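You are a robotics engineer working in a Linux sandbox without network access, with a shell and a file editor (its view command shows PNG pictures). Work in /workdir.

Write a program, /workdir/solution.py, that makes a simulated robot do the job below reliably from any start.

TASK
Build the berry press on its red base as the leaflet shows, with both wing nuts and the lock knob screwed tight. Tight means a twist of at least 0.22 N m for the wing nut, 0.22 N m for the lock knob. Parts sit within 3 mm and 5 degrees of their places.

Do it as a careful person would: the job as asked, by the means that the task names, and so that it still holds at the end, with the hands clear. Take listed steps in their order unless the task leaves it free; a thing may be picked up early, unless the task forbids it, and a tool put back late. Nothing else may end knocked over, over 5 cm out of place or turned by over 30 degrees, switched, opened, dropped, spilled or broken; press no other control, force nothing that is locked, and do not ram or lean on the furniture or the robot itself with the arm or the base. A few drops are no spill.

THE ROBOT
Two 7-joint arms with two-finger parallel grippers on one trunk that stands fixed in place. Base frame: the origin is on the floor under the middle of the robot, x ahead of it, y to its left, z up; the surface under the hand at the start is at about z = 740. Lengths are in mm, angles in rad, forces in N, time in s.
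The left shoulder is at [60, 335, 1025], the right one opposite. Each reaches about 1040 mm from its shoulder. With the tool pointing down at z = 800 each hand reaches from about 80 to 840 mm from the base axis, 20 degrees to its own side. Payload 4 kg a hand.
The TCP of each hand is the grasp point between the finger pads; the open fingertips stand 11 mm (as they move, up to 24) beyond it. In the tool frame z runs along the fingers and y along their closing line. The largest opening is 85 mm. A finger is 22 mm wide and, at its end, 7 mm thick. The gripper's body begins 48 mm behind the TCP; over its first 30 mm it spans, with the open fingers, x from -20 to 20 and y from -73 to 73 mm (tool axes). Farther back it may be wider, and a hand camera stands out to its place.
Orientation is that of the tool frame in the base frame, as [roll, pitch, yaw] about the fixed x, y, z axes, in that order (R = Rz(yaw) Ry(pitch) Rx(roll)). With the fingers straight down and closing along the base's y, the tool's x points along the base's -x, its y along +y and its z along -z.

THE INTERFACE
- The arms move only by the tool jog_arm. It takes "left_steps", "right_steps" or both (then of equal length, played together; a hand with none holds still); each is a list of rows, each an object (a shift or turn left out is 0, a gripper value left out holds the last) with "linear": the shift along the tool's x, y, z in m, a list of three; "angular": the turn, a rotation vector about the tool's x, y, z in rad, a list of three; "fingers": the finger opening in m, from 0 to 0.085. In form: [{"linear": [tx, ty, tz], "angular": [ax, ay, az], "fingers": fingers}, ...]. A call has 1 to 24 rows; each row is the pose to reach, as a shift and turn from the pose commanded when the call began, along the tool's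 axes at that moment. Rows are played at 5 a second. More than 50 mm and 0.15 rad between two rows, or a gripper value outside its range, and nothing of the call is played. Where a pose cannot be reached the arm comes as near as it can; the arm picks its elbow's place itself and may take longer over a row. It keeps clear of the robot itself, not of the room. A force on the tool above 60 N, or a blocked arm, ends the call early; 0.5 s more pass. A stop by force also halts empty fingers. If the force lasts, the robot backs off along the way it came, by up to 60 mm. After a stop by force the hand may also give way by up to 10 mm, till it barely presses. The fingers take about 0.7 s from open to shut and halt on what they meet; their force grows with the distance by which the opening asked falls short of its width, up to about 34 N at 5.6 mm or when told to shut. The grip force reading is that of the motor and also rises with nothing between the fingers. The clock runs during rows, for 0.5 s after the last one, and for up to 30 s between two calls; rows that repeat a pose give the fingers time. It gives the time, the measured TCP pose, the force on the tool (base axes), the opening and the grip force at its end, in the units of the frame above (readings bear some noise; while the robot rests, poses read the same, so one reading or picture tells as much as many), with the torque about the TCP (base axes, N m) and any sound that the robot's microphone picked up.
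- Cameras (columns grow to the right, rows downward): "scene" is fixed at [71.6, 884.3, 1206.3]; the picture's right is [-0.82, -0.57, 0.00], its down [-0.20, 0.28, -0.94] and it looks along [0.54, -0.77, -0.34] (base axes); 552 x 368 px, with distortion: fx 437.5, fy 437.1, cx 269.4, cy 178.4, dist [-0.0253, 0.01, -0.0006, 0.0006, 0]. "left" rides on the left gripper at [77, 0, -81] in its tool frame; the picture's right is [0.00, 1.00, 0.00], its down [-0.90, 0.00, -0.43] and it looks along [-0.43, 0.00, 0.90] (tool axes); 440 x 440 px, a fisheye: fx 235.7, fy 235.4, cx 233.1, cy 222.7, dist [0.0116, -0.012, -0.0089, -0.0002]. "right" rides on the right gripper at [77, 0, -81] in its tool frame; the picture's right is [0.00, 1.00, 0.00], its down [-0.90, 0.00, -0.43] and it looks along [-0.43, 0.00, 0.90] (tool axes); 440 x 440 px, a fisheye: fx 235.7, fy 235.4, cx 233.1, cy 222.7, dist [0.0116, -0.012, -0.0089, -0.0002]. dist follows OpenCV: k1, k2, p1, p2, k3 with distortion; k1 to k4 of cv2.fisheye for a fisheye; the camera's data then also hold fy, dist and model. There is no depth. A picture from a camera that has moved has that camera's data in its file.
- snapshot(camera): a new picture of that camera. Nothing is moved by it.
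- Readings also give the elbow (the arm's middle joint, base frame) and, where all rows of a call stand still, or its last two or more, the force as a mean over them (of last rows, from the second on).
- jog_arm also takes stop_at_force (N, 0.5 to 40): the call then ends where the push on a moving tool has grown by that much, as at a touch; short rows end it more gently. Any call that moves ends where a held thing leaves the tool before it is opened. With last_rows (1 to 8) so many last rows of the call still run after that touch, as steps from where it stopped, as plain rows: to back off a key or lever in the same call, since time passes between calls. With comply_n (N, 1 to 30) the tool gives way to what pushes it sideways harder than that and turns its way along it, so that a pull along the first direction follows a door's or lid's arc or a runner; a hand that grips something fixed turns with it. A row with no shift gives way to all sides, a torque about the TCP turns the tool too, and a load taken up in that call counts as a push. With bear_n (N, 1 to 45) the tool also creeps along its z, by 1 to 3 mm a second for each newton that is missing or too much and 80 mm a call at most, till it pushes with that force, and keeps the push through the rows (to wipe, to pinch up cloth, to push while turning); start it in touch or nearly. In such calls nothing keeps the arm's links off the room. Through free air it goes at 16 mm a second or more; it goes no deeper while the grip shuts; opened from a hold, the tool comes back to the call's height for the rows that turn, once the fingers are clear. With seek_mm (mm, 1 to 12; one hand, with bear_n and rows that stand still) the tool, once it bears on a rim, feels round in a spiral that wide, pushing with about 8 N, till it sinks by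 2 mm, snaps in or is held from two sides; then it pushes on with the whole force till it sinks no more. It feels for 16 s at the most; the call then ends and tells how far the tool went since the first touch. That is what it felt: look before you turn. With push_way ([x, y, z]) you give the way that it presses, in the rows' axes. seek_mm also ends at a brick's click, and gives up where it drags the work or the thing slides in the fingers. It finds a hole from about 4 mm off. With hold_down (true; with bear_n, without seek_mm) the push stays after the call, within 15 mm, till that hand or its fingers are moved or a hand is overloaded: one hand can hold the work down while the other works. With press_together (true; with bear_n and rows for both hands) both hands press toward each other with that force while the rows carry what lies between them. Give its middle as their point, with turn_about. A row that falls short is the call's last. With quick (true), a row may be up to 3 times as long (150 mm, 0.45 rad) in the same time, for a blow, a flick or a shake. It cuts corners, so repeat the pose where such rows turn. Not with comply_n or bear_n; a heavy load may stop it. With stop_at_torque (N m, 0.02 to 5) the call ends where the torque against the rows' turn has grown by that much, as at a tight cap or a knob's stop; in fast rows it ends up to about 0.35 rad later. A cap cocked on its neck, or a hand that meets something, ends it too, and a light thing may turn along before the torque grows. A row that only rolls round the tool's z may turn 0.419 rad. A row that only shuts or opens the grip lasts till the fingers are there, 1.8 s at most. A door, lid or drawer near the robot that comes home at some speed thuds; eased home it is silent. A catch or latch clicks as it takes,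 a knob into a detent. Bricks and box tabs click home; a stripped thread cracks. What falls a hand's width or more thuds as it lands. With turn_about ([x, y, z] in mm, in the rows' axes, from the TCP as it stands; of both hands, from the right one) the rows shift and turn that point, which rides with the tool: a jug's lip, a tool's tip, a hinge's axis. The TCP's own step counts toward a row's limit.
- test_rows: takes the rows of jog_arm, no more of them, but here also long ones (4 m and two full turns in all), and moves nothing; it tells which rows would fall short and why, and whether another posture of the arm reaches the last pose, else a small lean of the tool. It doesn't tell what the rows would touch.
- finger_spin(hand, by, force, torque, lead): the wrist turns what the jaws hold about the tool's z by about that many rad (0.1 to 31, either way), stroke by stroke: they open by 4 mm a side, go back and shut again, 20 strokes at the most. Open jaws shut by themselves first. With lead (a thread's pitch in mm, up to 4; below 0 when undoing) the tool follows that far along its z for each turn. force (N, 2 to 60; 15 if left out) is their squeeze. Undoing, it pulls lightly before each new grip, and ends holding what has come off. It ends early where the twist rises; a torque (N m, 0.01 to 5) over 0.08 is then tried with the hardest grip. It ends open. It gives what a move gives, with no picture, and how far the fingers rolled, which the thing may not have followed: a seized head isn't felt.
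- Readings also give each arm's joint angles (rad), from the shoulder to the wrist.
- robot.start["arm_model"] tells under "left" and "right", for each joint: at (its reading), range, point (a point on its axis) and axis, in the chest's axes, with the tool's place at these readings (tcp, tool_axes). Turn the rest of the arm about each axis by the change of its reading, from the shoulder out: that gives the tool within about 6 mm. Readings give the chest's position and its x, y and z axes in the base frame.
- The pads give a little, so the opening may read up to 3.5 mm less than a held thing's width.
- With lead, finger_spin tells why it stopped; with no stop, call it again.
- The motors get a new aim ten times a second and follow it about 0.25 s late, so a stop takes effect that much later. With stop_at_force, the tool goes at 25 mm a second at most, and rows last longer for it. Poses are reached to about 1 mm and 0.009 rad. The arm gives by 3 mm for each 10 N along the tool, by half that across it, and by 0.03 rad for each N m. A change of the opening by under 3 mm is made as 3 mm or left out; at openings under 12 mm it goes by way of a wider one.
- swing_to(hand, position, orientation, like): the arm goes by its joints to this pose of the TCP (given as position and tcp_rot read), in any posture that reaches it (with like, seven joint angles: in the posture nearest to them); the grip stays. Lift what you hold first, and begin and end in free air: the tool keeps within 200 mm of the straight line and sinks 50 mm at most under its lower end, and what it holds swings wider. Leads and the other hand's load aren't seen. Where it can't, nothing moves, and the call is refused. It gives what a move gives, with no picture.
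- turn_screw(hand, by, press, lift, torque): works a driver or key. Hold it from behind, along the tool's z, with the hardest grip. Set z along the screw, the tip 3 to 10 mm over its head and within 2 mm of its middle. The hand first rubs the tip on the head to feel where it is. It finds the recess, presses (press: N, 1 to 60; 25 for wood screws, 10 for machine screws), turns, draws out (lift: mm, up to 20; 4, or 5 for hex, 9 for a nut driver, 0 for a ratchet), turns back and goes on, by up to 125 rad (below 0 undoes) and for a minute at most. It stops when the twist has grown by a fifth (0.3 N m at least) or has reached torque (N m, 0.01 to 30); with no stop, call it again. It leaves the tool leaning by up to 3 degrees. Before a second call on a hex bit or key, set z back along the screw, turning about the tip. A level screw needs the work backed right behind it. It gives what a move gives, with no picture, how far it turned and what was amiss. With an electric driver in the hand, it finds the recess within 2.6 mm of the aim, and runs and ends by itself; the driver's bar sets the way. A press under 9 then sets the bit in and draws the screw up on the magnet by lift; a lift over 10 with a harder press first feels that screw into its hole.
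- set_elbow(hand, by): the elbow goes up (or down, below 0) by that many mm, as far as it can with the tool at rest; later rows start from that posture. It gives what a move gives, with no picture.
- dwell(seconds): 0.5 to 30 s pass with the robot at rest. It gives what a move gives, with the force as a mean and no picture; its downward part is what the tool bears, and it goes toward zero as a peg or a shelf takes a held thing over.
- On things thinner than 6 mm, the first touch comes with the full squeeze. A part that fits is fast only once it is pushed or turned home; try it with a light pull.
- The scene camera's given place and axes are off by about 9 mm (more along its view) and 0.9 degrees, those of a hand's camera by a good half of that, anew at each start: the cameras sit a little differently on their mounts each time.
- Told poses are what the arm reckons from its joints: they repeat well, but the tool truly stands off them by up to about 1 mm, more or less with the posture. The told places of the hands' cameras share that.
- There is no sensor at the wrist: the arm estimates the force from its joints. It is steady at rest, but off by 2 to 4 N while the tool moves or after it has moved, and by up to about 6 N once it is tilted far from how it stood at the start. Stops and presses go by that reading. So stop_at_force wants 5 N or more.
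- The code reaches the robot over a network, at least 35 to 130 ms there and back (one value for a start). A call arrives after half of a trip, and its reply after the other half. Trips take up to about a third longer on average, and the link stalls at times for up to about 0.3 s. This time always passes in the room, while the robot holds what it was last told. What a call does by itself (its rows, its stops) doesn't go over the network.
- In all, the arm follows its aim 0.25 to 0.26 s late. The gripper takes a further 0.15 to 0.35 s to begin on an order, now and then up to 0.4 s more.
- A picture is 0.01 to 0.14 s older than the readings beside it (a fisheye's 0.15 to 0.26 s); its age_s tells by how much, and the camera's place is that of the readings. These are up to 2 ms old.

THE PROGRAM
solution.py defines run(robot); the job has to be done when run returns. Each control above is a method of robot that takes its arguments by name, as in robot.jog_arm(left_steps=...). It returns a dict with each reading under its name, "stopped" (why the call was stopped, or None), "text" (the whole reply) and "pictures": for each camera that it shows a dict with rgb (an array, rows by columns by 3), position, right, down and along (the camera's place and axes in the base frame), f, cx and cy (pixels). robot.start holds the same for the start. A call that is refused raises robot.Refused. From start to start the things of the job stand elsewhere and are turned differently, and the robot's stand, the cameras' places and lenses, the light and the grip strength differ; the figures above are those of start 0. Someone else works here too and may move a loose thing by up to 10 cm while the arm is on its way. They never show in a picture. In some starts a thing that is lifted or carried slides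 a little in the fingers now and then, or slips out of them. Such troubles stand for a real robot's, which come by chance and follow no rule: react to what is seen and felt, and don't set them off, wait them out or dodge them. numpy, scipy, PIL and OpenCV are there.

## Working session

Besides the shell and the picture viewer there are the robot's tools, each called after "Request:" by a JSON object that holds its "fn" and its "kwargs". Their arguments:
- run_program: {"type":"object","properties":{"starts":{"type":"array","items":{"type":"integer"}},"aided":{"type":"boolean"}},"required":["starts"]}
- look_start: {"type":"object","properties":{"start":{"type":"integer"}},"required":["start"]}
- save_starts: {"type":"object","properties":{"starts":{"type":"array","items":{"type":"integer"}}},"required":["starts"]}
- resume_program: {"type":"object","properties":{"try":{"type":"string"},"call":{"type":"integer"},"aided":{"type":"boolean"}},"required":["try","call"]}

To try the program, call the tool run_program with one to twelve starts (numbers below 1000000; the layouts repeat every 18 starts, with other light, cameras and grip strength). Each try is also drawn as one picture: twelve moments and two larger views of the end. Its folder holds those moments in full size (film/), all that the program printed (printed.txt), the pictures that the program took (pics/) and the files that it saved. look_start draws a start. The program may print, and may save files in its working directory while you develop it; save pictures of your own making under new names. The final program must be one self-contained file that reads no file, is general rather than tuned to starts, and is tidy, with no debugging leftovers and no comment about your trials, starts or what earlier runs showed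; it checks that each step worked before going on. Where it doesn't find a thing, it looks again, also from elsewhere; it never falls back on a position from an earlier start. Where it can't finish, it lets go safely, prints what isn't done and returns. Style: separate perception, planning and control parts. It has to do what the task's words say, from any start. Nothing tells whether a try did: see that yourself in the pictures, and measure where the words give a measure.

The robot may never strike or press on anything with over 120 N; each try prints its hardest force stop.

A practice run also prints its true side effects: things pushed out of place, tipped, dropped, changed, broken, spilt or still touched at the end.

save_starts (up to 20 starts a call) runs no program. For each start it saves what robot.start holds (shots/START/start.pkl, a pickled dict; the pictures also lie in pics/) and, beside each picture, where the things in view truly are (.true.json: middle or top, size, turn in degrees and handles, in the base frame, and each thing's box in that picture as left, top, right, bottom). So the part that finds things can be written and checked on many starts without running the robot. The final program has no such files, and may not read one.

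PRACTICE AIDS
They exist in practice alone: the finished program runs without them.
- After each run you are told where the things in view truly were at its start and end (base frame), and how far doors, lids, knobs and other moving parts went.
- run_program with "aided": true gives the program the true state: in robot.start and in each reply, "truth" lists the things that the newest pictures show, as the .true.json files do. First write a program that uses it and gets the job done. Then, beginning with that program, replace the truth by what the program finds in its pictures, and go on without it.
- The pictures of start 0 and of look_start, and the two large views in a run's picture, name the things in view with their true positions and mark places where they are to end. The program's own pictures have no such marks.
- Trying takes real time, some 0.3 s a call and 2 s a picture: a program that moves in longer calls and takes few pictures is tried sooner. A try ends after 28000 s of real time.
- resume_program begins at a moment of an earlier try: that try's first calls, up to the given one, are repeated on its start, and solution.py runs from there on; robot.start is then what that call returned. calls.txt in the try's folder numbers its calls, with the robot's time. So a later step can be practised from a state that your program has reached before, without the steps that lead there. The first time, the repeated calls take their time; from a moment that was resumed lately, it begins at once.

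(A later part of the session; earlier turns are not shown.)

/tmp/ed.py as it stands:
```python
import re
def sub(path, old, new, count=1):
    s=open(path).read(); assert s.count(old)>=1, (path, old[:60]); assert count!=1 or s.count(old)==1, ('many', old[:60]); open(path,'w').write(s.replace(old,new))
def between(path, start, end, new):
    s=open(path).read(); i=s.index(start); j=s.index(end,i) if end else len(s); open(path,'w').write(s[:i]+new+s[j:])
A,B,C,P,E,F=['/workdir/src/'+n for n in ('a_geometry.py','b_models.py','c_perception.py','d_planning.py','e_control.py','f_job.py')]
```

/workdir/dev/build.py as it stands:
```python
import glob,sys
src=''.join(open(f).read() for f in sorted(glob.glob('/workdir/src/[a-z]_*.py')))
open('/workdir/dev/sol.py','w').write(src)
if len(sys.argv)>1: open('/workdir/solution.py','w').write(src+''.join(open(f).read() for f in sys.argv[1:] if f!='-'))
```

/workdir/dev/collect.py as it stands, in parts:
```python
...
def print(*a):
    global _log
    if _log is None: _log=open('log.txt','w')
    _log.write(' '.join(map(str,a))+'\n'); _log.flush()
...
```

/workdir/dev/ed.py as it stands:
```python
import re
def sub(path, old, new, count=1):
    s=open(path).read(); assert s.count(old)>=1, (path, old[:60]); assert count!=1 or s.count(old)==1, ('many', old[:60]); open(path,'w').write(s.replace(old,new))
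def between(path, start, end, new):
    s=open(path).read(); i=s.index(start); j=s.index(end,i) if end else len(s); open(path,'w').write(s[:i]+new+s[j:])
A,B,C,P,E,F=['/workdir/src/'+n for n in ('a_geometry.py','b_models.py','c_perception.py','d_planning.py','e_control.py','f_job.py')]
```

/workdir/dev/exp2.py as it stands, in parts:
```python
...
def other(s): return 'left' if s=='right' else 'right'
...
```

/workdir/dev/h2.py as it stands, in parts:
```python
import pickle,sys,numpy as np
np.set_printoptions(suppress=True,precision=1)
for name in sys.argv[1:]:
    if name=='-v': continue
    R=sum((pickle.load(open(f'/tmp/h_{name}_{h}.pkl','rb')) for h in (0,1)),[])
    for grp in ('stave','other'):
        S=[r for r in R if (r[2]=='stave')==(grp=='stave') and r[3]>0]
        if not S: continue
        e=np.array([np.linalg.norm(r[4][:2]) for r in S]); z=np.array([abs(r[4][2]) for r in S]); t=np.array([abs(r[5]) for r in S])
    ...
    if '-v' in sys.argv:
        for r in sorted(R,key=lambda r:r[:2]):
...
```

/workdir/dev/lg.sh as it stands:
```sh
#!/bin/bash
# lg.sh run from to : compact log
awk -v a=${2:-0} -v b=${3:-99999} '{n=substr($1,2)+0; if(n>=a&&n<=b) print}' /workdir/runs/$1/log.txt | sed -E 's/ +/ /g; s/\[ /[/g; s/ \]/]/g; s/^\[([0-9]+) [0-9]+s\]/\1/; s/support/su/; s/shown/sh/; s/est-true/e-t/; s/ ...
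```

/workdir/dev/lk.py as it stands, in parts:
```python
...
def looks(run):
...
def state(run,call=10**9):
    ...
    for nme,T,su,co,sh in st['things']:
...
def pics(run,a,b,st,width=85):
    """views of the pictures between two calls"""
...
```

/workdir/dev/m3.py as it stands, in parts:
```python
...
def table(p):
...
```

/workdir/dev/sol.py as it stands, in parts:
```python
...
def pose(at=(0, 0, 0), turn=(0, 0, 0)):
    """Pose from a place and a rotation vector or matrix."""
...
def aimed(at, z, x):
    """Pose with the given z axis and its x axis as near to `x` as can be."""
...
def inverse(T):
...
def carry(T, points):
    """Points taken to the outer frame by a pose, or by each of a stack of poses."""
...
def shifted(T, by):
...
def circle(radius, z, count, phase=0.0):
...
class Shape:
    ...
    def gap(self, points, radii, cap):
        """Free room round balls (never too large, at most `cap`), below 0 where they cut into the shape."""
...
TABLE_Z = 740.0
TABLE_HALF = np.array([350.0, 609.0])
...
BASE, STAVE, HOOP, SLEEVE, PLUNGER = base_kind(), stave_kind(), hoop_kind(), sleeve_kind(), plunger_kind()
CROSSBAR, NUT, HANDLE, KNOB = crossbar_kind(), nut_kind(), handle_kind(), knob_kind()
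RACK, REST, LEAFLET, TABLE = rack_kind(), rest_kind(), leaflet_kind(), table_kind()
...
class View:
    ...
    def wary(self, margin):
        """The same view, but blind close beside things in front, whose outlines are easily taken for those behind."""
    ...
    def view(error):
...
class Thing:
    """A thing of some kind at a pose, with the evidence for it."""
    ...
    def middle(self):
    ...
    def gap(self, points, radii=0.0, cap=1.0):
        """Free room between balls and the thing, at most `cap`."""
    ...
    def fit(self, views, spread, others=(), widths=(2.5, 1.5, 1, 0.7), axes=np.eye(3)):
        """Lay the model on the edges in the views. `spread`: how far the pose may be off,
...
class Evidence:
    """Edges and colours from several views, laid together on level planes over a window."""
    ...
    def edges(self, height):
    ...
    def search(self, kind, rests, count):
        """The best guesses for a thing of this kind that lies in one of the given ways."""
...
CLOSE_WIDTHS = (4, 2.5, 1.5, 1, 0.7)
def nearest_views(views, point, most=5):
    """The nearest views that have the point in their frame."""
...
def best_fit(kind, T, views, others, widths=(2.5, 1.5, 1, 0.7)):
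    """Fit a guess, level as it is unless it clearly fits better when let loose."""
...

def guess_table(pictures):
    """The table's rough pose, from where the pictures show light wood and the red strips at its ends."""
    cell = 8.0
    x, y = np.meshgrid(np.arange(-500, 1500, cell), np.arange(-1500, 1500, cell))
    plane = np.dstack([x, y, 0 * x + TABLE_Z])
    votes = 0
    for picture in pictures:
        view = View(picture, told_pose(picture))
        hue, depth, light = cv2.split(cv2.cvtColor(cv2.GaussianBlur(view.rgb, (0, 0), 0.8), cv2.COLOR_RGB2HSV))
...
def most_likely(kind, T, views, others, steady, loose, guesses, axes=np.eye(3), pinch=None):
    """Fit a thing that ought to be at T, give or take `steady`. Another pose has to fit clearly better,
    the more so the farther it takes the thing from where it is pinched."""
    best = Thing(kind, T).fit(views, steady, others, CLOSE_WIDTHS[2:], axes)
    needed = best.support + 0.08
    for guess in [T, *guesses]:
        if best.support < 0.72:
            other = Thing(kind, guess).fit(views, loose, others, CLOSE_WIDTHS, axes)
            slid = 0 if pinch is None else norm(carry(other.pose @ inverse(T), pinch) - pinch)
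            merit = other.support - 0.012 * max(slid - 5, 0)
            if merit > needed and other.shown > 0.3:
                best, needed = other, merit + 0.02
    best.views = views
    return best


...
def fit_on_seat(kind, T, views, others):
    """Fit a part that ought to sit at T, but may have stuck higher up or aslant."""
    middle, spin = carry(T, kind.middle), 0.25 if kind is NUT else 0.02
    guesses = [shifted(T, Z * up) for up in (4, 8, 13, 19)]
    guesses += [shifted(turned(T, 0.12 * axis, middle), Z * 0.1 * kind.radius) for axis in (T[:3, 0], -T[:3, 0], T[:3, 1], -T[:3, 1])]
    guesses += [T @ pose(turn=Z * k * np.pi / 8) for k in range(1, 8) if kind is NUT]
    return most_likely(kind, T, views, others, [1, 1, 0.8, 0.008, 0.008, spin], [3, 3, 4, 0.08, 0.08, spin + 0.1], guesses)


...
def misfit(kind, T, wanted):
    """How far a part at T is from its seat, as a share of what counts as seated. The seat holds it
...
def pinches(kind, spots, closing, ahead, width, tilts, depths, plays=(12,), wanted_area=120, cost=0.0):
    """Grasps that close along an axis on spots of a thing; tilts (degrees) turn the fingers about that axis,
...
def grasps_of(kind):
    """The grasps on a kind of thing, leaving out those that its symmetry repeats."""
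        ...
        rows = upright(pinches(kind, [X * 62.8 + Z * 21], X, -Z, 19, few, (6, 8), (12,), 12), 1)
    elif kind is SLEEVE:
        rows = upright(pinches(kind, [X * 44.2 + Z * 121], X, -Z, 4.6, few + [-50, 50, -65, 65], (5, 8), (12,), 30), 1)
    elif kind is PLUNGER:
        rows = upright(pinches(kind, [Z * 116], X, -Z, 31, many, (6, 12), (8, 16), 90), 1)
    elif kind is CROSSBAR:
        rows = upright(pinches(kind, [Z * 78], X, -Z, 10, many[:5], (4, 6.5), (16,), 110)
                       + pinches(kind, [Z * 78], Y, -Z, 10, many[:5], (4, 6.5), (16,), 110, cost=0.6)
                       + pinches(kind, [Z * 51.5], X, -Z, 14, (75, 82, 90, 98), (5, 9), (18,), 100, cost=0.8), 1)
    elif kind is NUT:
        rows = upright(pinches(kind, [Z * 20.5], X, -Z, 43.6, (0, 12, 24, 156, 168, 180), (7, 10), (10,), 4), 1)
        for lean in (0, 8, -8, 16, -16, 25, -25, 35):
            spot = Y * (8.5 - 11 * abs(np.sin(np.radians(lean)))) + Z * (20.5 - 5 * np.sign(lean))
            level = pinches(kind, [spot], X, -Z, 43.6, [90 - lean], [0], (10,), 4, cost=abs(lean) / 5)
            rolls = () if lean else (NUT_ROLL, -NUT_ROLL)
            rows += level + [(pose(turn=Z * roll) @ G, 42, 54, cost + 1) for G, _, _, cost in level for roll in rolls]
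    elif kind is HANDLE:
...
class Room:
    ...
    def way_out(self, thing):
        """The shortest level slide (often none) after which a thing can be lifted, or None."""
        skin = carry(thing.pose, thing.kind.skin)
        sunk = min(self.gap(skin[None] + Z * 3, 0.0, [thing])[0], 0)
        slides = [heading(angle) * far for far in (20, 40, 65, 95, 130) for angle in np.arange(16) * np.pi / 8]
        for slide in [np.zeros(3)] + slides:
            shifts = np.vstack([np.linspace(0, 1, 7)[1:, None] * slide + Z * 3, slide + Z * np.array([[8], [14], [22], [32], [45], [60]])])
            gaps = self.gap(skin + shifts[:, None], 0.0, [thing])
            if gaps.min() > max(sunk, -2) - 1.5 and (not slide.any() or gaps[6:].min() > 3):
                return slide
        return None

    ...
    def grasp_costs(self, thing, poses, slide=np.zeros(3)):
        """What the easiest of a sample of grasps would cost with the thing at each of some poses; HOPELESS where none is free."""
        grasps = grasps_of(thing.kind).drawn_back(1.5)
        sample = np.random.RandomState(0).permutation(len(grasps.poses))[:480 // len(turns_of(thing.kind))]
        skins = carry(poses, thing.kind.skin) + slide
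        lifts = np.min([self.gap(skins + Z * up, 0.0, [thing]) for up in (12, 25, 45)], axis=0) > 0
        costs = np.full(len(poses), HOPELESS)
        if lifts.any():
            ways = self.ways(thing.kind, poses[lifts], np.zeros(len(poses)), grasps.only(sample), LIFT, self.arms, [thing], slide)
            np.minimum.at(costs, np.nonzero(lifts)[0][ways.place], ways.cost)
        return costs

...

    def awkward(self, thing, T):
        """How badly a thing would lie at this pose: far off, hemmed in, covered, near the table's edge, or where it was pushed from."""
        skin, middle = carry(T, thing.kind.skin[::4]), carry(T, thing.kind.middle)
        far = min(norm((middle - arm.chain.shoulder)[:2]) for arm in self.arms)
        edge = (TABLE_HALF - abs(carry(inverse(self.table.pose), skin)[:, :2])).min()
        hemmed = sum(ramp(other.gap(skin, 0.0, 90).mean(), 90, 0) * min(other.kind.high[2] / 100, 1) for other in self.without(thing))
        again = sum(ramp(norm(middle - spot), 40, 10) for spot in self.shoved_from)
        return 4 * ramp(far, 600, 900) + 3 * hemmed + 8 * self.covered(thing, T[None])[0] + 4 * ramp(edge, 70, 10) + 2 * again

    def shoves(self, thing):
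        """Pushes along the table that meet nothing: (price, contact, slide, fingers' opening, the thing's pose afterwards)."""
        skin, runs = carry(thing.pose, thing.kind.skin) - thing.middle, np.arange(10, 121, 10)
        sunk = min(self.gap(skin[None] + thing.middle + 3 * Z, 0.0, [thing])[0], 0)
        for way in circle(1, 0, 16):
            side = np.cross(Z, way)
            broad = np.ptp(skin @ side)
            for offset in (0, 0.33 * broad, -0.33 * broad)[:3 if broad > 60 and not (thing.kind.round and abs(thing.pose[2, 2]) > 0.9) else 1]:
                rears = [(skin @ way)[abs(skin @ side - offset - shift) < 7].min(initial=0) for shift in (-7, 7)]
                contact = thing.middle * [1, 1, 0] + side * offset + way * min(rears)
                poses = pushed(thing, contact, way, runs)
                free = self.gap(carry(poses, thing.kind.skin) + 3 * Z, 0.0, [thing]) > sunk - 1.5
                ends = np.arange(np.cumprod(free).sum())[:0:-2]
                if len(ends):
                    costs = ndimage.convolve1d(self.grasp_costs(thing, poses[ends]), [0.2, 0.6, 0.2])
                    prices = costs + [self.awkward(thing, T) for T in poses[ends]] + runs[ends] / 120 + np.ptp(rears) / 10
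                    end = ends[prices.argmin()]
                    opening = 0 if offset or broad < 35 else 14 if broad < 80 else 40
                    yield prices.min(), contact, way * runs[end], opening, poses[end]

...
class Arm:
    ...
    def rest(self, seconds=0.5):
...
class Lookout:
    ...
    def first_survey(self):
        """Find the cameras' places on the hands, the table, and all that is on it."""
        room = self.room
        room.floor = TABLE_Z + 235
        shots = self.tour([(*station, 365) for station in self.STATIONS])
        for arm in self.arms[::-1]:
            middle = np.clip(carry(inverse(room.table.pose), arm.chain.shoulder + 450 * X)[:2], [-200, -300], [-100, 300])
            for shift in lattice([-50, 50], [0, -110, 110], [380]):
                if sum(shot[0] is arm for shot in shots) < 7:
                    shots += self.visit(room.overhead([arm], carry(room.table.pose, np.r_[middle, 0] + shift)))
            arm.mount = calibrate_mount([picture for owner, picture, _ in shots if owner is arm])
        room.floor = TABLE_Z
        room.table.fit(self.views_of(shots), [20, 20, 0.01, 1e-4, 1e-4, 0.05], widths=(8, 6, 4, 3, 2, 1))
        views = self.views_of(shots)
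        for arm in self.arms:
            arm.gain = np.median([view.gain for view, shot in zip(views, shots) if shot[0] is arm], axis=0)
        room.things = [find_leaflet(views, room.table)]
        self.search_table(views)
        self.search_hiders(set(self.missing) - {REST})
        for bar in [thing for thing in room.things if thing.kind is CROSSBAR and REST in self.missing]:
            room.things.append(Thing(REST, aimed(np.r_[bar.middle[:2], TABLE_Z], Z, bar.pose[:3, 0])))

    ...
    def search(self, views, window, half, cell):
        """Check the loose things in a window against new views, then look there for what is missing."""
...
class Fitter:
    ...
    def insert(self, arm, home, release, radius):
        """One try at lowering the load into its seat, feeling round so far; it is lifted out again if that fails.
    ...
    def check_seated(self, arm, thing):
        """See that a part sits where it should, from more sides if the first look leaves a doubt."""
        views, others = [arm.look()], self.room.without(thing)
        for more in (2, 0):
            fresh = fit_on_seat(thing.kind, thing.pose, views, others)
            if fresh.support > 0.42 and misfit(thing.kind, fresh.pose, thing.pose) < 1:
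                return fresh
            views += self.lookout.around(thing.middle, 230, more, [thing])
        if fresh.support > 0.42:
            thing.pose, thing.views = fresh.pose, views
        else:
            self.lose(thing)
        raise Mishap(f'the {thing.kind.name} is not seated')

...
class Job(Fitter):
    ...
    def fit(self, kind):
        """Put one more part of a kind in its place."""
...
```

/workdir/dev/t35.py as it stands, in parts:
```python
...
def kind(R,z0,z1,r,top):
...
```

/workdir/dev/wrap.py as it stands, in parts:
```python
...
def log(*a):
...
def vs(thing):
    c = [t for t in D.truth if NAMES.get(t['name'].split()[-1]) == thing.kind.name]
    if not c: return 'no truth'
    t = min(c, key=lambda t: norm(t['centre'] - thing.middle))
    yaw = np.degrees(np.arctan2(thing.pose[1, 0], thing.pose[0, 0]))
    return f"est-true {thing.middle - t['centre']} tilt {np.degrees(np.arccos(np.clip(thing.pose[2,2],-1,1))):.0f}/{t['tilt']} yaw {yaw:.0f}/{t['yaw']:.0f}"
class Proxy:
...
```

```bash
cd /workdir/dev; python3 h2.py 'make(6)' 'make(6,.05)' -v; ./lg.sh 014_start3009 560 610
```

```text
make(6)                     stave n=652 xy rms 1.20 >2.5:13 >3.5:4 >6:1 | z rms 0.96 >3:7 >5:1 | tilt>2:21 >4:3
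make(6)                     other n=315 xy rms 1.47 >2.5:7 >3.5:5 >6:5 | z rms 1.47 >3:7 >5:5 | tilt>2:11 >4:5
    3006 814 handle 2 [ 1.9 -0.4 -0.3] 4 su 0.66 sh 0.83
    3007 697 wing nut 2 [-1.1 -0.5 -0.3] -5 su 0.64 sh 0.85
    3009 427 stave 5 [-3.9 -4.1 -4.5] -0 su 0.63 sh 0.81
    3009 431 stave 6 [-3.8 -3.5 -4.2] 0 su 0.63 sh 0.88
    3009 577 sleeve 2 [ 1.  -7.7 -7.8] -0 su 0.56 sh 0.60
    3009 581 sleeve 3 [ 1.3 -9.1 -9.5] -2 su 0.56 sh 0.60
    3009 588 sleeve 4 [ 1.4 -7.7 -9.1] -5 su 0.53 sh 0.59
    3009 592 sleeve 5 [ 1.5 -7.3 -8.3] -6 su 0.56 sh 0.59
    3009 599 sleeve 6 [ 3.8 -7.2 -8.6] -5 su 0.54 sh 0.62
    3012 278 stave 2 [-0.7  0.9  0.6] 5 su 0.71 sh 0.88
    3016 176 stave 1 [ 0.2 -0.2  4.3] -3 su 0.74 sh 0.93
    3016 180 stave 2 [ 0.6 -1.3  7.3] -2 su 0.77 sh 0.88
    3017 387 stave 2 [0.5 2.4 1.5] 5 su 0.64 sh 0.55
    3021 313 stave 7 [-1.4  4.5  0.1] -1 su 0.49 sh 0.23
    3040 392 stave 1 [-1.4 -6.4 -5. ] 8 su 0.75 sh 0.93
make(6,.05)                 stave n=652 xy rms 1.20 >2.5:13 >3.5:4 >6:1 | z rms 1.19 >3:15 >5:4 | tilt>2:18 >4:4
make(6,.05)                 other n=315 xy rms 1.57 >2.5:9 >3.5:7 >6:7 | z rms 1.61 >3:9 >5:7 | tilt>2:13 >4:5
    3006 814 handle 2 [ 1.9 -0.4 -0.3] 4 su 0.66 sh 0.83
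    3007 697 wing nut 2 [-1.1 -0.5 -0.3] -5 su 0.64 sh 0.85
    3009 427 stave 5 [-0.3  1.4 -4.1] -0 su 0.45 sh 0.85
    3009 438 stave 7 [ -2.   -0.7 -10.4] 0 su 0.59 sh 0.68
    3009 444 stave 8 [ -1.1   0.8 -11.4] 1 su 0.48 sh 0.91
    3009 577 sleeve 2 [ 1.  -7.7 -7.8] -0 su 0.56 sh 0.60
    3009 581 sleeve 3 [ 1.3 -9.1 -9.5] -2 su 0.56 sh 0.60
    3009 588 sleeve 4 [ 1.4 -7.7 -9.1] -5 su 0.53 sh 0.59
    3009 592 sleeve 5 [ 1.5 -7.3 -8.3] -6 su 0.56 sh 0.59
    3009 599 sleeve 6 [ 3.8 -7.2 -8.6] -5 su 0.54 sh 0.62
    3009 605 sleeve 7 [ 5.9 -3.3 -8.5] -4 su 0.47 sh 0.59
    3009 612 sleeve 8 [ 5.7 -3.8 -8.4] 4 su 0.60 sh 0.42
    3016 176 stave 1 [ 0.2 -0.2  4.3] -3 su 0.74 sh 0.93
    3016 180 stave 2 [ 0.6 -1.3  7.3] -2 su 0.77 sh 0.88
    3017 387 stave 2 [0.5 2.4 1.5] 5 su 0.64 sh 0.55
    3021 293 stave 3 [-0.8  1.2  4.1] 1 su 0.53 sh 0.52
    3021 313 stave 7 [-1.4  4.9 -0.9] -1 su 0.46 sh 0.23
    3040 392 stave 1 [-1.4 -6.4 -5. ] 8 su 0.75 sh 0.93
    3040 396 stave 2 [-0.3 -5.5 -5.5] -8 su 0.54 sh 0.96
    3040 402 stave 3 [-1.2 -5.7 -4.5] 8 su 0.48 sh 0.84
566 in hand su 0.56 sh 0.64 moved [-0.7 1 -0.9] turn [-0.2 0.2 -0.1] e-t [-0.7 -0.4 -0.2] tilt 0/1 yaw 113/-158
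570 in hand su 0.76 sh 0.64 moved [-0 -0.2 0.1] turn [0.1 0.2 0] e-t [-0.6 -0.2 -1.1] tilt 0/0 yaw 120/-152
570 press su 0.49 sh 0.27 moved [-0 0.6 -0.4] e-t [0.5 0 -0.4] tilt 0/0 yaw -90/-90
574 SEEK 4 
577 in hand su 0.56 sh 0.60 moved [-13.5 -0 9.6] turn [1.7 -6.9 0.8] e-t [1 -7.7 -7.8] tilt 7/7 yaw 121/-154
581 in hand su 0.56 sh 0.60 moved [-0.5 -0.2 4.9] turn [1.2 1 0.5] e-t [1.3 -9.1 -9.5] tilt 7/9 yaw 121/-154
581 press su 0.46 sh 0.28 moved [0 0.4 -0.5] e-t [0.5 0.4 -0.5] tilt 0/0 yaw -90/-90
585 SEEK 6 
588 in hand su 0.53 sh 0.59 moved [-0.2 0.6 -1.9] turn [0.1 0.1 0.1] e-t [1.4 -7.7 -9.1] tilt 2/7 yaw 120/-157
592 in hand su 0.56 sh 0.59 moved [0.1 -0.3 -0.2] turn [-0.2 -0 -0.1] e-t [1.5 -7.3 -8.3] tilt 1/7 yaw 120/-157
592 press su 0.38 sh 0.27 moved [0.3 0.4 -0.5] e-t [0.9 0.8 -0.5] tilt 0/0 yaw -90/-90
596 SEEK 8 
599 in hand su 0.54 sh 0.62 moved [-1.1 -0.8 0.6] turn [-0.3 -0.1 -0.2] e-t [3.8 -7.2 -8.6] tilt 1/6 yaw 120/-157
600 MISHAP the sleeve does not go in
605 in hand su 0.67 sh 0.58 moved [4.2 -4.6 -7.3] turn [2.7 1.7 1.5] e-t [1.1 -0.5 -1.7] tilt 4/4 yaw 150/-127
605 press su 0.55 sh 0.25 moved [0.2 -0.5 -0] e-t [1.2 0.5 -0] tilt 0/0 yaw -90/-90
```

```bash
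cd /workdir/dev; cat > /tmp/e4.py <<'EOF'
import sys; sys.path.insert(0,'/workdir/dev')
from ed import *
sub(C,"""    best = Thing(kind, T).fit(views, steady, others, CLOSE_WIDTHS[2:], axes)
    needed""","""    views = [view.wary(6) for view in views]
    best = Thing(kind, T).fit(views, steady, others, CLOSE_WIDTHS[2:], axes)
    needed""")
sub(C,'''    """Fit a part that ought to sit at T, but may have stuck higher up or aslant."""''','''    """Fit a part that ought to sit at T, but may have stuck higher up, aslant or beside its seat."""''')
sub(C,"""    guesses += [T @ pose(turn=Z * k * np.pi / 8) for k in range(1, 8) if kind is NUT]
""","""    guesses += [shifted(T, T[:3, 0] * out + Z * up) for out in (-16, -9, 9, 16) for up in (6, 15) if kind is STAVE]
    guesses += [T @ pose(turn=Z * k * np.pi / 8) for k in range(1, 8) if kind is NUT]
""")
sub(C,'''def guess_table(pictures):''','''def find_rest(bar, views, table, others):
    """The crossbar's rest, where the bar lies on it and hides most of it."""
    views = nearest_views(views, bar.middle)
    evidence = Evidence(views, pose([*bar.middle[:2], TABLE_Z]), (60, 60), 2.0, table, others)
    fits = [best_fit(REST, T, views, others) for T in evidence.search(REST, REST.rests, 8)]
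    return sorted(fits, key=lambda thing: thing.score)[-1:]


def guess_table(pictures):''')
sub(E,"""            room.things.append(Thing(REST, aimed(np.r_[bar.middle[:2], TABLE_Z], Z, bar.pose[:3, 0])))""",
"""            room.things += find_rest(bar, views, room.table, room.things)""")
sub(P,'''        """The shortest level slide (often none) after which a thing can be lifted, or None."""
''','''        """The shortest level slide (often none) after which a thing can be lifted, or None. Nothing gets under the rest."""
        rests = [other for other in self.things if other.kind is REST]
''')
sub(P,"""            gaps = self.gap(skin + shifts[:, None], 0.0, [thing])
""","""            gaps = self.gap(skin + shifts[:, None], 0.0, [thing] if slide.any() else [thing, *rests])
""")
sub(P,'''    def awkward(self, thing, T):''','''    def inset(self, points):
        """How far points lie within the table's edges."""
        return (TABLE_HALF - abs(carry(inverse(self.table.pose), points)[..., :2])).min(-1)

    def awkward(self, thing, T):''')
sub(P,"""        edge = (TABLE_HALF - abs(carry(inverse(self.table.pose), skin)[:, :2])).min()
""","""        edge = self.inset(skin).min()
""")
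sub(P,'''        """Pushes along the table that meet nothing: (price''','''        """Pushes along the table that meet nothing and keep off its edges: (price''')
sub(P,"""                free = self.gap(carry(poses, thing.kind.skin) + 3 * Z, 0.0, [thing]) > sunk - 1.5
""","""                skins = carry(poses, thing.kind.skin)
                free = (self.gap(skins + 3 * Z, 0.0, [thing]) > sunk - 1.5) & (self.inset(skins).min(1) > inset)
""")
sub(P,"""        for way in circle(1, 0, 16):
            side = np.cross(Z, way)""","""        inset = min(self.inset(skin + thing.middle).min() - 1, 25)
        for way in circle(1, 0, 16):
            side = np.cross(Z, way)""")
sub(P,"""                       + pinches(kind, [Z * 51.5], X, -Z, 14, (75, 82, 90, 98), (5, 9), (18,), 100, cost=0.8), 1)""",
"""                       + pinches(kind, [Z * 53.5], X, -Z, 14, (90,), (5, 9), (18,), 100, cost=1.5)
                       + pinches(kind, [Z * 45], X, -Z, 24, (90,), (6, 9), (12,), 40, cost=0.8)
                       + pinches(kind, [Z * 46], X, -Z, 24, (80,), (6, 9), (12,), 40, cost=0.8), 1)""")
EOF
python3 /tmp/e4.py; python3 build.py; cat > /tmp/q7.py <<'EOF'
import sys; sys.path.insert(0,'/workdir/dev')
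from lk import *
G=grasps_of(CROSSBAR)
for T,w,o,c in zip(G.poses,G.widths,G.openings,G.costs):
    if w>10: print(w,o,round(c,2),T[:3,3].round(1),T[:3,2].round(2),T[:3,0].round(2))
run='017_start3039'; LS=looks(run); L=[L for L in LS if L['call']==314][0]; st=state(run,320)
base=[t for t in L['things'] if t.kind is BASE][0]; th=L['things'][-1]; others=L['things'][:-1]
V=[L['view']]+pics(run,315,320,st)
for vs in (V[:1],V):
    f=fit_on_seat(STAVE,th.pose,vs,others); print(f.middle,f.support,f.shown,misfit(STAVE,f.pose,th.pose),f.pose[:3,2])
EOF
python3 /tmp/q7.py; cat > /tmp/q8.py <<'EOF'
import re,glob,collections,numpy as np
S=collections.defaultdict(list)
for f in sorted(glob.glob('/workdir/runs/01[47]_start*/log.txt')):
    for l in open(f):
        m=re.search(r'FETCH (.*?) at',l)
        if m: kind=m.group(1)
        m=re.search(r'on seat support ([\d.]+) shown ([\d.]+) views (\d) misfit ([\d.]+)',l)
        if m: S[kind,m.group(3)].append([float(m.group(k)) for k in (1,2,4)])
for k,v in sorted(S.items()): v=np.array(v); print(k,len(v),'su',np.percentile(v[:,0],[0,10,50]).round(2),'sh',np.percentile(v[:,1],[0,10,50]).round(2),'misfit',np.percentile(v[:,2],[50,90,100]).round(2))
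EOF
python3 /tmp/q8.py
```

```text
14 32 3.07 [  0.  -19.5  53.5] [ 0.  1. -0.] [-0.  0.  1.]
14 32 3.07 [  0.  -19.5  53.5] [ 0.  1. -0.] [ 0. -0. -1.]
14 32 3.07 [  0.  -15.5  53.5] [ 0.  1. -0.] [-0.  0.  1.]
14 32 3.07 [  0.  -15.5  53.5] [ 0.  1. -0.] [ 0. -0. -1.]
24 36 2.51 [  0.  -18.2  45. ] [ 0.  1. -0.] [-0.  0.  1.]
24 36 2.51 [  0.  -18.2  45. ] [ 0.  1. -0.] [ 0. -0. -1.]
24 36 2.51 [  0.  -15.2  45. ] [ 0.  1. -0.] [-0.  0.  1.]
24 36 2.51 [  0.  -15.2  45. ] [ 0.  1. -0.] [ 0. -0. -1.]
24 36 2.35 [  0.  -17.9  49.2] [ 0.    0.98 -0.17] [-0.    0.17  0.98]
24 36 2.35 [  0.  -17.9  49.2] [ 0.    0.98 -0.17] [ 0.   -0.17 -0.98]
24 36 2.35 [  0.  -14.9  48.6] [ 0.    0.98 -0.17] [-0.    0.17  0.98]
24 36 2.35 [  0.  -14.9  48.6] [ 0.    0.98 -0.17] [ 0.   -0.17 -0.98]
[628.43 -33.7  843.02] 0.6713276702716446 0.3978494623655914 2.192157179298005 [-0.01  0.03  1.  ]
[624.82 -53.45 844.  ] 0.6167926377702742 0.7964707250421537 3.7989997813048464 [-0.   -0.01  1.  ]
('crossbar', '1') 23 su [0.63 0.64 0.7 ] sh [0.9  0.95 0.97] misfit [0.22 0.61 1.23]
('crossbar', '3') 2 su [0.63 0.63 0.64] sh [0.95 0.95 0.96] misfit [1.12 1.18 1.19]
('handle', '1') 21 su [0.69 0.71 0.73] sh [0.96 0.97 0.99] misfit [0.15 0.43 6.73]
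('handle', '3') 1 su [0.67 0.67 0.67] sh [0.99 0.99 0.99] misfit [6.65 6.65 6.65]
('hoop', '1') 22 su [0.65 0.7  0.78] sh [0.88 0.89 0.91] misfit [0.3 0.5 0.6]
('lock knob', '1') 20 su [0.56 0.6  0.66] sh [1. 1. 1.] misfit [0.35 0.52 0.55]
('plunger', '1') 22 su [0.65 0.76 0.8 ] sh [0.69 0.75 1.  ] misfit [0.24 0.43 0.53]
('sleeve', '1') 22 su [0.77 0.78 0.84] sh [0.78 0.79 0.88] misfit [0.22 0.36 0.38]
('stave', '1') 190 su [0.47 0.63 0.73] sh [0.54 0.6  0.72] misfit [0.24 0.48 3.57]
('stave', '3') 6 su [0.35 0.45 0.62] sh [0.69 0.71 0.78] misfit [0.22 1.44 2.56]
('wing nut', '1') 41 su [0.6  0.63 0.72] sh [0.89 0.94 1.  ] misfit [0.36 0.65 0.75]
```

```bash
cd /workdir; python3 - <<'EOF'
import sys; sys.path.insert(0,'/workdir/dev')
from ed import *
sub(F,"if fresh.support > 0.42 and misfit(thing.kind, fresh.pose, thing.pose) < 1:","if fresh.support > 0.42 and (fresh.shown > 0.5 or not more) and misfit(thing.kind, fresh.pose, thing.pose) < 1:")
EOF
cat dev/x4.py; for s in 3018 3019 3020 3022 3027 3034 3036 3037 3040; do echo "== $s"; grep -n MISHAP runs/017_start$s/log.txt | grep -v crossbar | while IFS=: read ln rest; do sed -n "$((ln-3)),$((ln+2))p" runs/017_start$s/log.txt | sed -E 's/ +/ /g; s/\[ /[/g; s/ \]/]/g; s/^\[([0-9]+) [0-9]+s\]/\1/; s/support/su/; s/shown/sh/; s/est-true/e-t/; s/\.( |\])/\1/g' | grep -v "STATE\|on seat su 0.[6-9].*misfit 0\|release\|press su" | cut -c1-140; echo; done; done
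```

```text
D.resume = '/workdir/runs/014_start3012/state_290.pkl'
def plan(job):
    L = []
    with open('/workdir/runs/014_start3012/looks.pkl', 'rb') as f:
        while True:
            try: L.append(pickle.load(f))
            except EOFError: break
    L = [l for l in L if l['call'] <= 335][-1]
    arm = job.arms[0]; arm.parked = False
    fitted = list(job.fitted)
    job.room.things = [next((f for f in fitted if norm(f.pose[:3, 3] - t[1][:3, 3]) < 5), None) or Thing(KINDS[t[0]], t[1]) for t in L['things']]
    arm.load = Load(STAVE, L['load'][1], 12, 22)
    old = Arm.swing
    def swing(s, goal, posture):
        ps, ts = s.chain.arc([s.posture, posture], s.pose, goal)
        a, b = s.pose[:3, 3], goal[:3, 3]; u = unit(b - a); d = ts[:, :3, 3] - a
        off = norm(d - np.clip(d @ u, 0, norm(b - a))[:, None] * u).max(); sink = min(a[2], b[2]) - ts[:, 2, 3].min()
        log('swing', np.round(s.posture, 2).tolist(), np.round(posture, 2).tolist(), a, b, f'off {off:.0f} sink {sink:.0f} stretch {s.chain.stretch(goal):.0f}', 'low', s.chain.low.round(2).tolist())
        try: return old(s, goal, posture)
        except Mishap:
            if abs(posture - s.posture).max() < 0.1: raise
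            mid = (s.posture + posture) / 2
            return swing(s, s.chain.forward(mid[None])[0][0], mid) and swing(s, goal, posture)
    Arm.swing = swing
    try: job.deliver(arm)
    except Mishap: pass
    raise SystemExit
== 3018
53 confirm moved 0.5 turn 0.0 e-t [0.2 0 0] tilt 90/90 yaw -82/24
63 in hand su 0.43 sh 0.74 moved [-0.8 0.4 0.3] turn [-0.1 -0.2 0.5] e-t [0.3 -1.3 -0.5] tilt 90/90 yaw 20/93
63 SET DOWN
65 MISHAP halted on the way (stopped (left hand): the held thing left the tool; the commanded pose is now the measured one)
68 SEARCH NEAR [753.6 370.7 850.6]
77 missing {'stave': 1}

77 missing {'stave': 1}
77 FETCH stave at [819.2 376.7 750.9] left tilt 25 w 36 cost 1.8 direct True moves 2 [0 0 3]
81 confirm moved 0.3 turn 0.7 e-t [-0.1 -0.4 -0] tilt 84/96 yaw 158/157
83 MISHAP something is in the way at the stave
85 SEARCH NEAR [818.9 376.6 751]
94 missing {}

306 FETCH stave at [637.9 535 746] left tilt 38 w 36 cost 3.3 direct True moves 2 [0 0 3]
311 confirm moved 0.6 turn 0.4 e-t [-0.5 -0.5 0] tilt 90/90 yaw 88/-105
316 MISHAP the grasp of the stave failed
318 SEARCH NEAR [637.5 534.5 746]
327 missing {}

573 FETCH plunger at [764.7 -68.1 804] left tilt 24 w 31 cost -0.7 direct True moves 2 [0 0 3]
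577 confirm moved 0.4 turn 0.0 e-t [-0.7 -0.2 -0] tilt 0/0 yaw -2/-156
585 MISHAP the plunger did not come up
586 SEARCH NEAR [764.2 -68.4 867.8]
596 missing {}

916 FETCH handle at [593.9 -63.6 749.3] left tilt 12 w 23.0 cost 0.2 direct True moves 2 [0 0 3]
920 confirm moved 0.5 turn 0.0 e-t [-0.2 0.8 0.2] tilt 0/0 yaw 92/-88
930 in hand su 0.58 sh 0.83 moved [-0.5 0.1 0.6] turn [0.4 -0.2 0] e-t [-0.3 0.8 -0.9] tilt 1/0 yaw 91/-89
931 MISHAP halted on the way (stopped in row 4 (left hand): the held thing left the tool; the commanded pose is now the measured one)
932 SEARCH NEAR [591.6 -61.3 940]
942 missing {}

== 3019
164 FETCH stave at [413.3 236.7 746] right tilt 30 w 36 cost 2.2 direct True moves 2 [0 0 3]
168 confirm moved 0.4 turn 0.1 e-t [-0.5 -0.6 0] tilt 90/90 yaw 123/-153
176 MISHAP the stave did not come up
179 SEARCH NEAR [413.5 235.4 767.6]
188 missing {}

262 FETCH stave at [662.8 455.7 746] left tilt 38 w 36 cost 3.1 direct True moves 2 [0 0 3]
266 confirm moved 0.1 turn 0.0 e-t [-0.1 -0.2 0] tilt 90/90 yaw -54/-140
271 MISHAP the grasp of the stave failed
273 SEARCH NEAR [662.9 455.8 746]
282 missing {}

465 FETCH stave at [805.6 124.1 746] right tilt 45 w 36 cost 5.4 direct True moves 2 [0 0 3]
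470 confirm moved 0.2 turn 0.3 e-t [-0.6 0.1 0] tilt 90/90 yaw 33/-58
480 in hand su 0.47 sh 0.90 moved [-0.5 0.2 0.6] turn [0.1 0.5 -0.1] e-t [-0 0.4 -0.5] tilt 91/90 yaw -119/11
481 MISHAP halted on the way (stopped in row 9 (right hand): the held thing left the tool; the commanded pose is now the measured one)
482 SEARCH NEAR [808.1 104.1 945.8]
492 missing {}

== 3020
444 FETCH hoop at [529.3 199 751.5] left tilt 12 w 19 cost 0.6 direct True moves 2 [0 0 3]
449 confirm moved 1.2 turn 0.0 e-t [-0.8 -0.5 0.5] tilt 0/0 yaw 0/172
454 MISHAP the grasp of the hoop failed
456 SEARCH NEAR [528.2 198.5 751.5]
465 missing {}

== 3022
84 FETCH stave at [610.1 660.1 746] left tilt 52 w 36 cost 2.3 direct True moves 2 [0 0 3]
88 confirm moved 0.4 turn 0.1 e-t [-0.3 -0.8 0] tilt 90/90 yaw -33/146
98 in hand su 0.75 sh 0.59 moved [-0.4 0.6 0.7] turn [-0.1 -0 0] e-t [-0.9 -0.5 -0.4] tilt 90/90 yaw 173/-30
99 MISHAP halted on the way (stopped in row 7 (left hand): the held thing left the tool; the commanded pose is now the measured one)
100 SEARCH NEAR [599 539.5 947.2]
109 missing {}

179 FETCH stave at [223.1 516.4 746] left tilt 52 w 36 cost 3.3 direct True moves 2 [0 0 3]
187 confirm moved 0.6 turn 0.0 e-t [-0.5 -0.5 0] tilt 90/90 yaw -64/-173
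194 MISHAP the stave did not come up
197 SEARCH NEAR [222 516.9 760.5]
207 missing {}

== 3027
76 HEMMED stave [739.3 -47.3 746]
76 HEMMED stave [659 134.2 751.4]
76 FETCH stave at [739.3 -47.3 746] right tilt 10 w 36 cost 1.1 direct None moves 5 [28 -28 3]
79 MISHAP halted on the way (None)
79 HEMMED stave [739.3 -47.3 746]
79 HEMMED stave [659 134.2 751.4]

== 3034
932 FETCH handle at [560.7 -672.5 749.3] right tilt 0 w 23.0 cost -1.1 direct True moves 2 [0 0 3]
936 confirm moved 1.6 turn 0.1 e-t [0.3 0.9 0.2] tilt 0/0 yaw 9/-171
944 MISHAP the handle did not come up
947 SEARCH NEAR [563 -671.7 812.6]
956 missing {}

987 on seat su 0.73 sh 0.97 views 1 misfit 6.73 moved [2.6 0.7 18.8] e-t [3 0.8 0.5] tilt 179/180 yaw 136/-43
997 on seat su 0.67 sh 0.99 views 3 misfit 6.65 moved [-1 0.7 18.6] e-t [-0.7 0.7 0.4] tilt 179/180 yaw 137/-43
997 MISHAP the handle is not seated
997 FETCH handle at [436.3 -507.3 993.4] right tilt 1 w 23.0 cost -5.0 direct True moves 2 [0 0 3]
1001 confirm moved 0.5 turn 0.6 e-t [-1 0.4 0.1] tilt 179/180 yaw 137/-43

== 3036
506 FETCH sleeve at [497 88.7 802.5] left tilt 12 w 4.6 cost -0.0 direct True moves 2 [0 0 3]
510 confirm moved 0.6 turn 0.0 e-t [0.6 0.1 0.5] tilt 0/0 yaw 20/124
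513 MISHAP something is in the way at the sleeve
515 SEARCH NEAR [496.6 89.1 802.5]
524 missing {}

== 3037
279 FETCH stave at [501.1 390.8 746] left tilt 10 w 36 cost 4.2 direct False moves 2 [0 0 3]
284 confirm moved 0.6 turn 0.2 e-t [-0.5 -0.3 0] tilt 90/90 yaw -20/-176
289 MISHAP the grasp of the stave failed
291 SEARCH NEAR [500.5 390.7 746]
301 missing {}

== 3040
249 FETCH stave at [464.6 925.4 746] left tilt 30 w 36 cost 3.4 direct False moves 2 [0 0 3]
254 confirm moved 1.4 turn 0.2 e-t [-0.3 0 0] tilt 90/90 yaw 70/-24
261 MISHAP the stave did not come up
263 SEARCH NEAR [465.1 923.3 761.2]
272 missing {}

595 confirm moved 1.0 turn 0.1 e-t [-0.9 -0.6 0.2] tilt 90/90 yaw 64/64
605 in hand su 0.75 sh 0.98 moved [-0.7 0.4 -0.4] turn [-0.6 0 0.8] e-t [-0.6 0.2 -0.5] tilt 90/90 yaw -117/62
605 SET DOWN
606 MISHAP halted on the way (stopped in row 11 (left hand): the held thing left the tool; the commanded pose is now the measured one)
609 SEARCH NEAR [723.1 493 859.8]
619 missing {}

999 FETCH handle at [694.9 286.7 749.3] left tilt 0 w 23.0 cost -0.1 direct True moves 2 [0 0 3]
1003 confirm moved 0.8 turn 0.0 e-t [0.1 0.6 0.3] tilt 0/0 yaw 119/-61
1013 in hand su 0.63 sh 0.81 moved [-0.4 0.6 -0] turn [0.2 0.7 0.1] e-t [-0.5 -0.3 0.1] tilt 1/0 yaw 119/-61
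1014 MISHAP halted on the way (stopped (left hand): the held thing left the tool; the commanded pose is now the measured one)
1015 SEARCH NEAR [726.1 272.9 1071.5]
1024 missing {}
```

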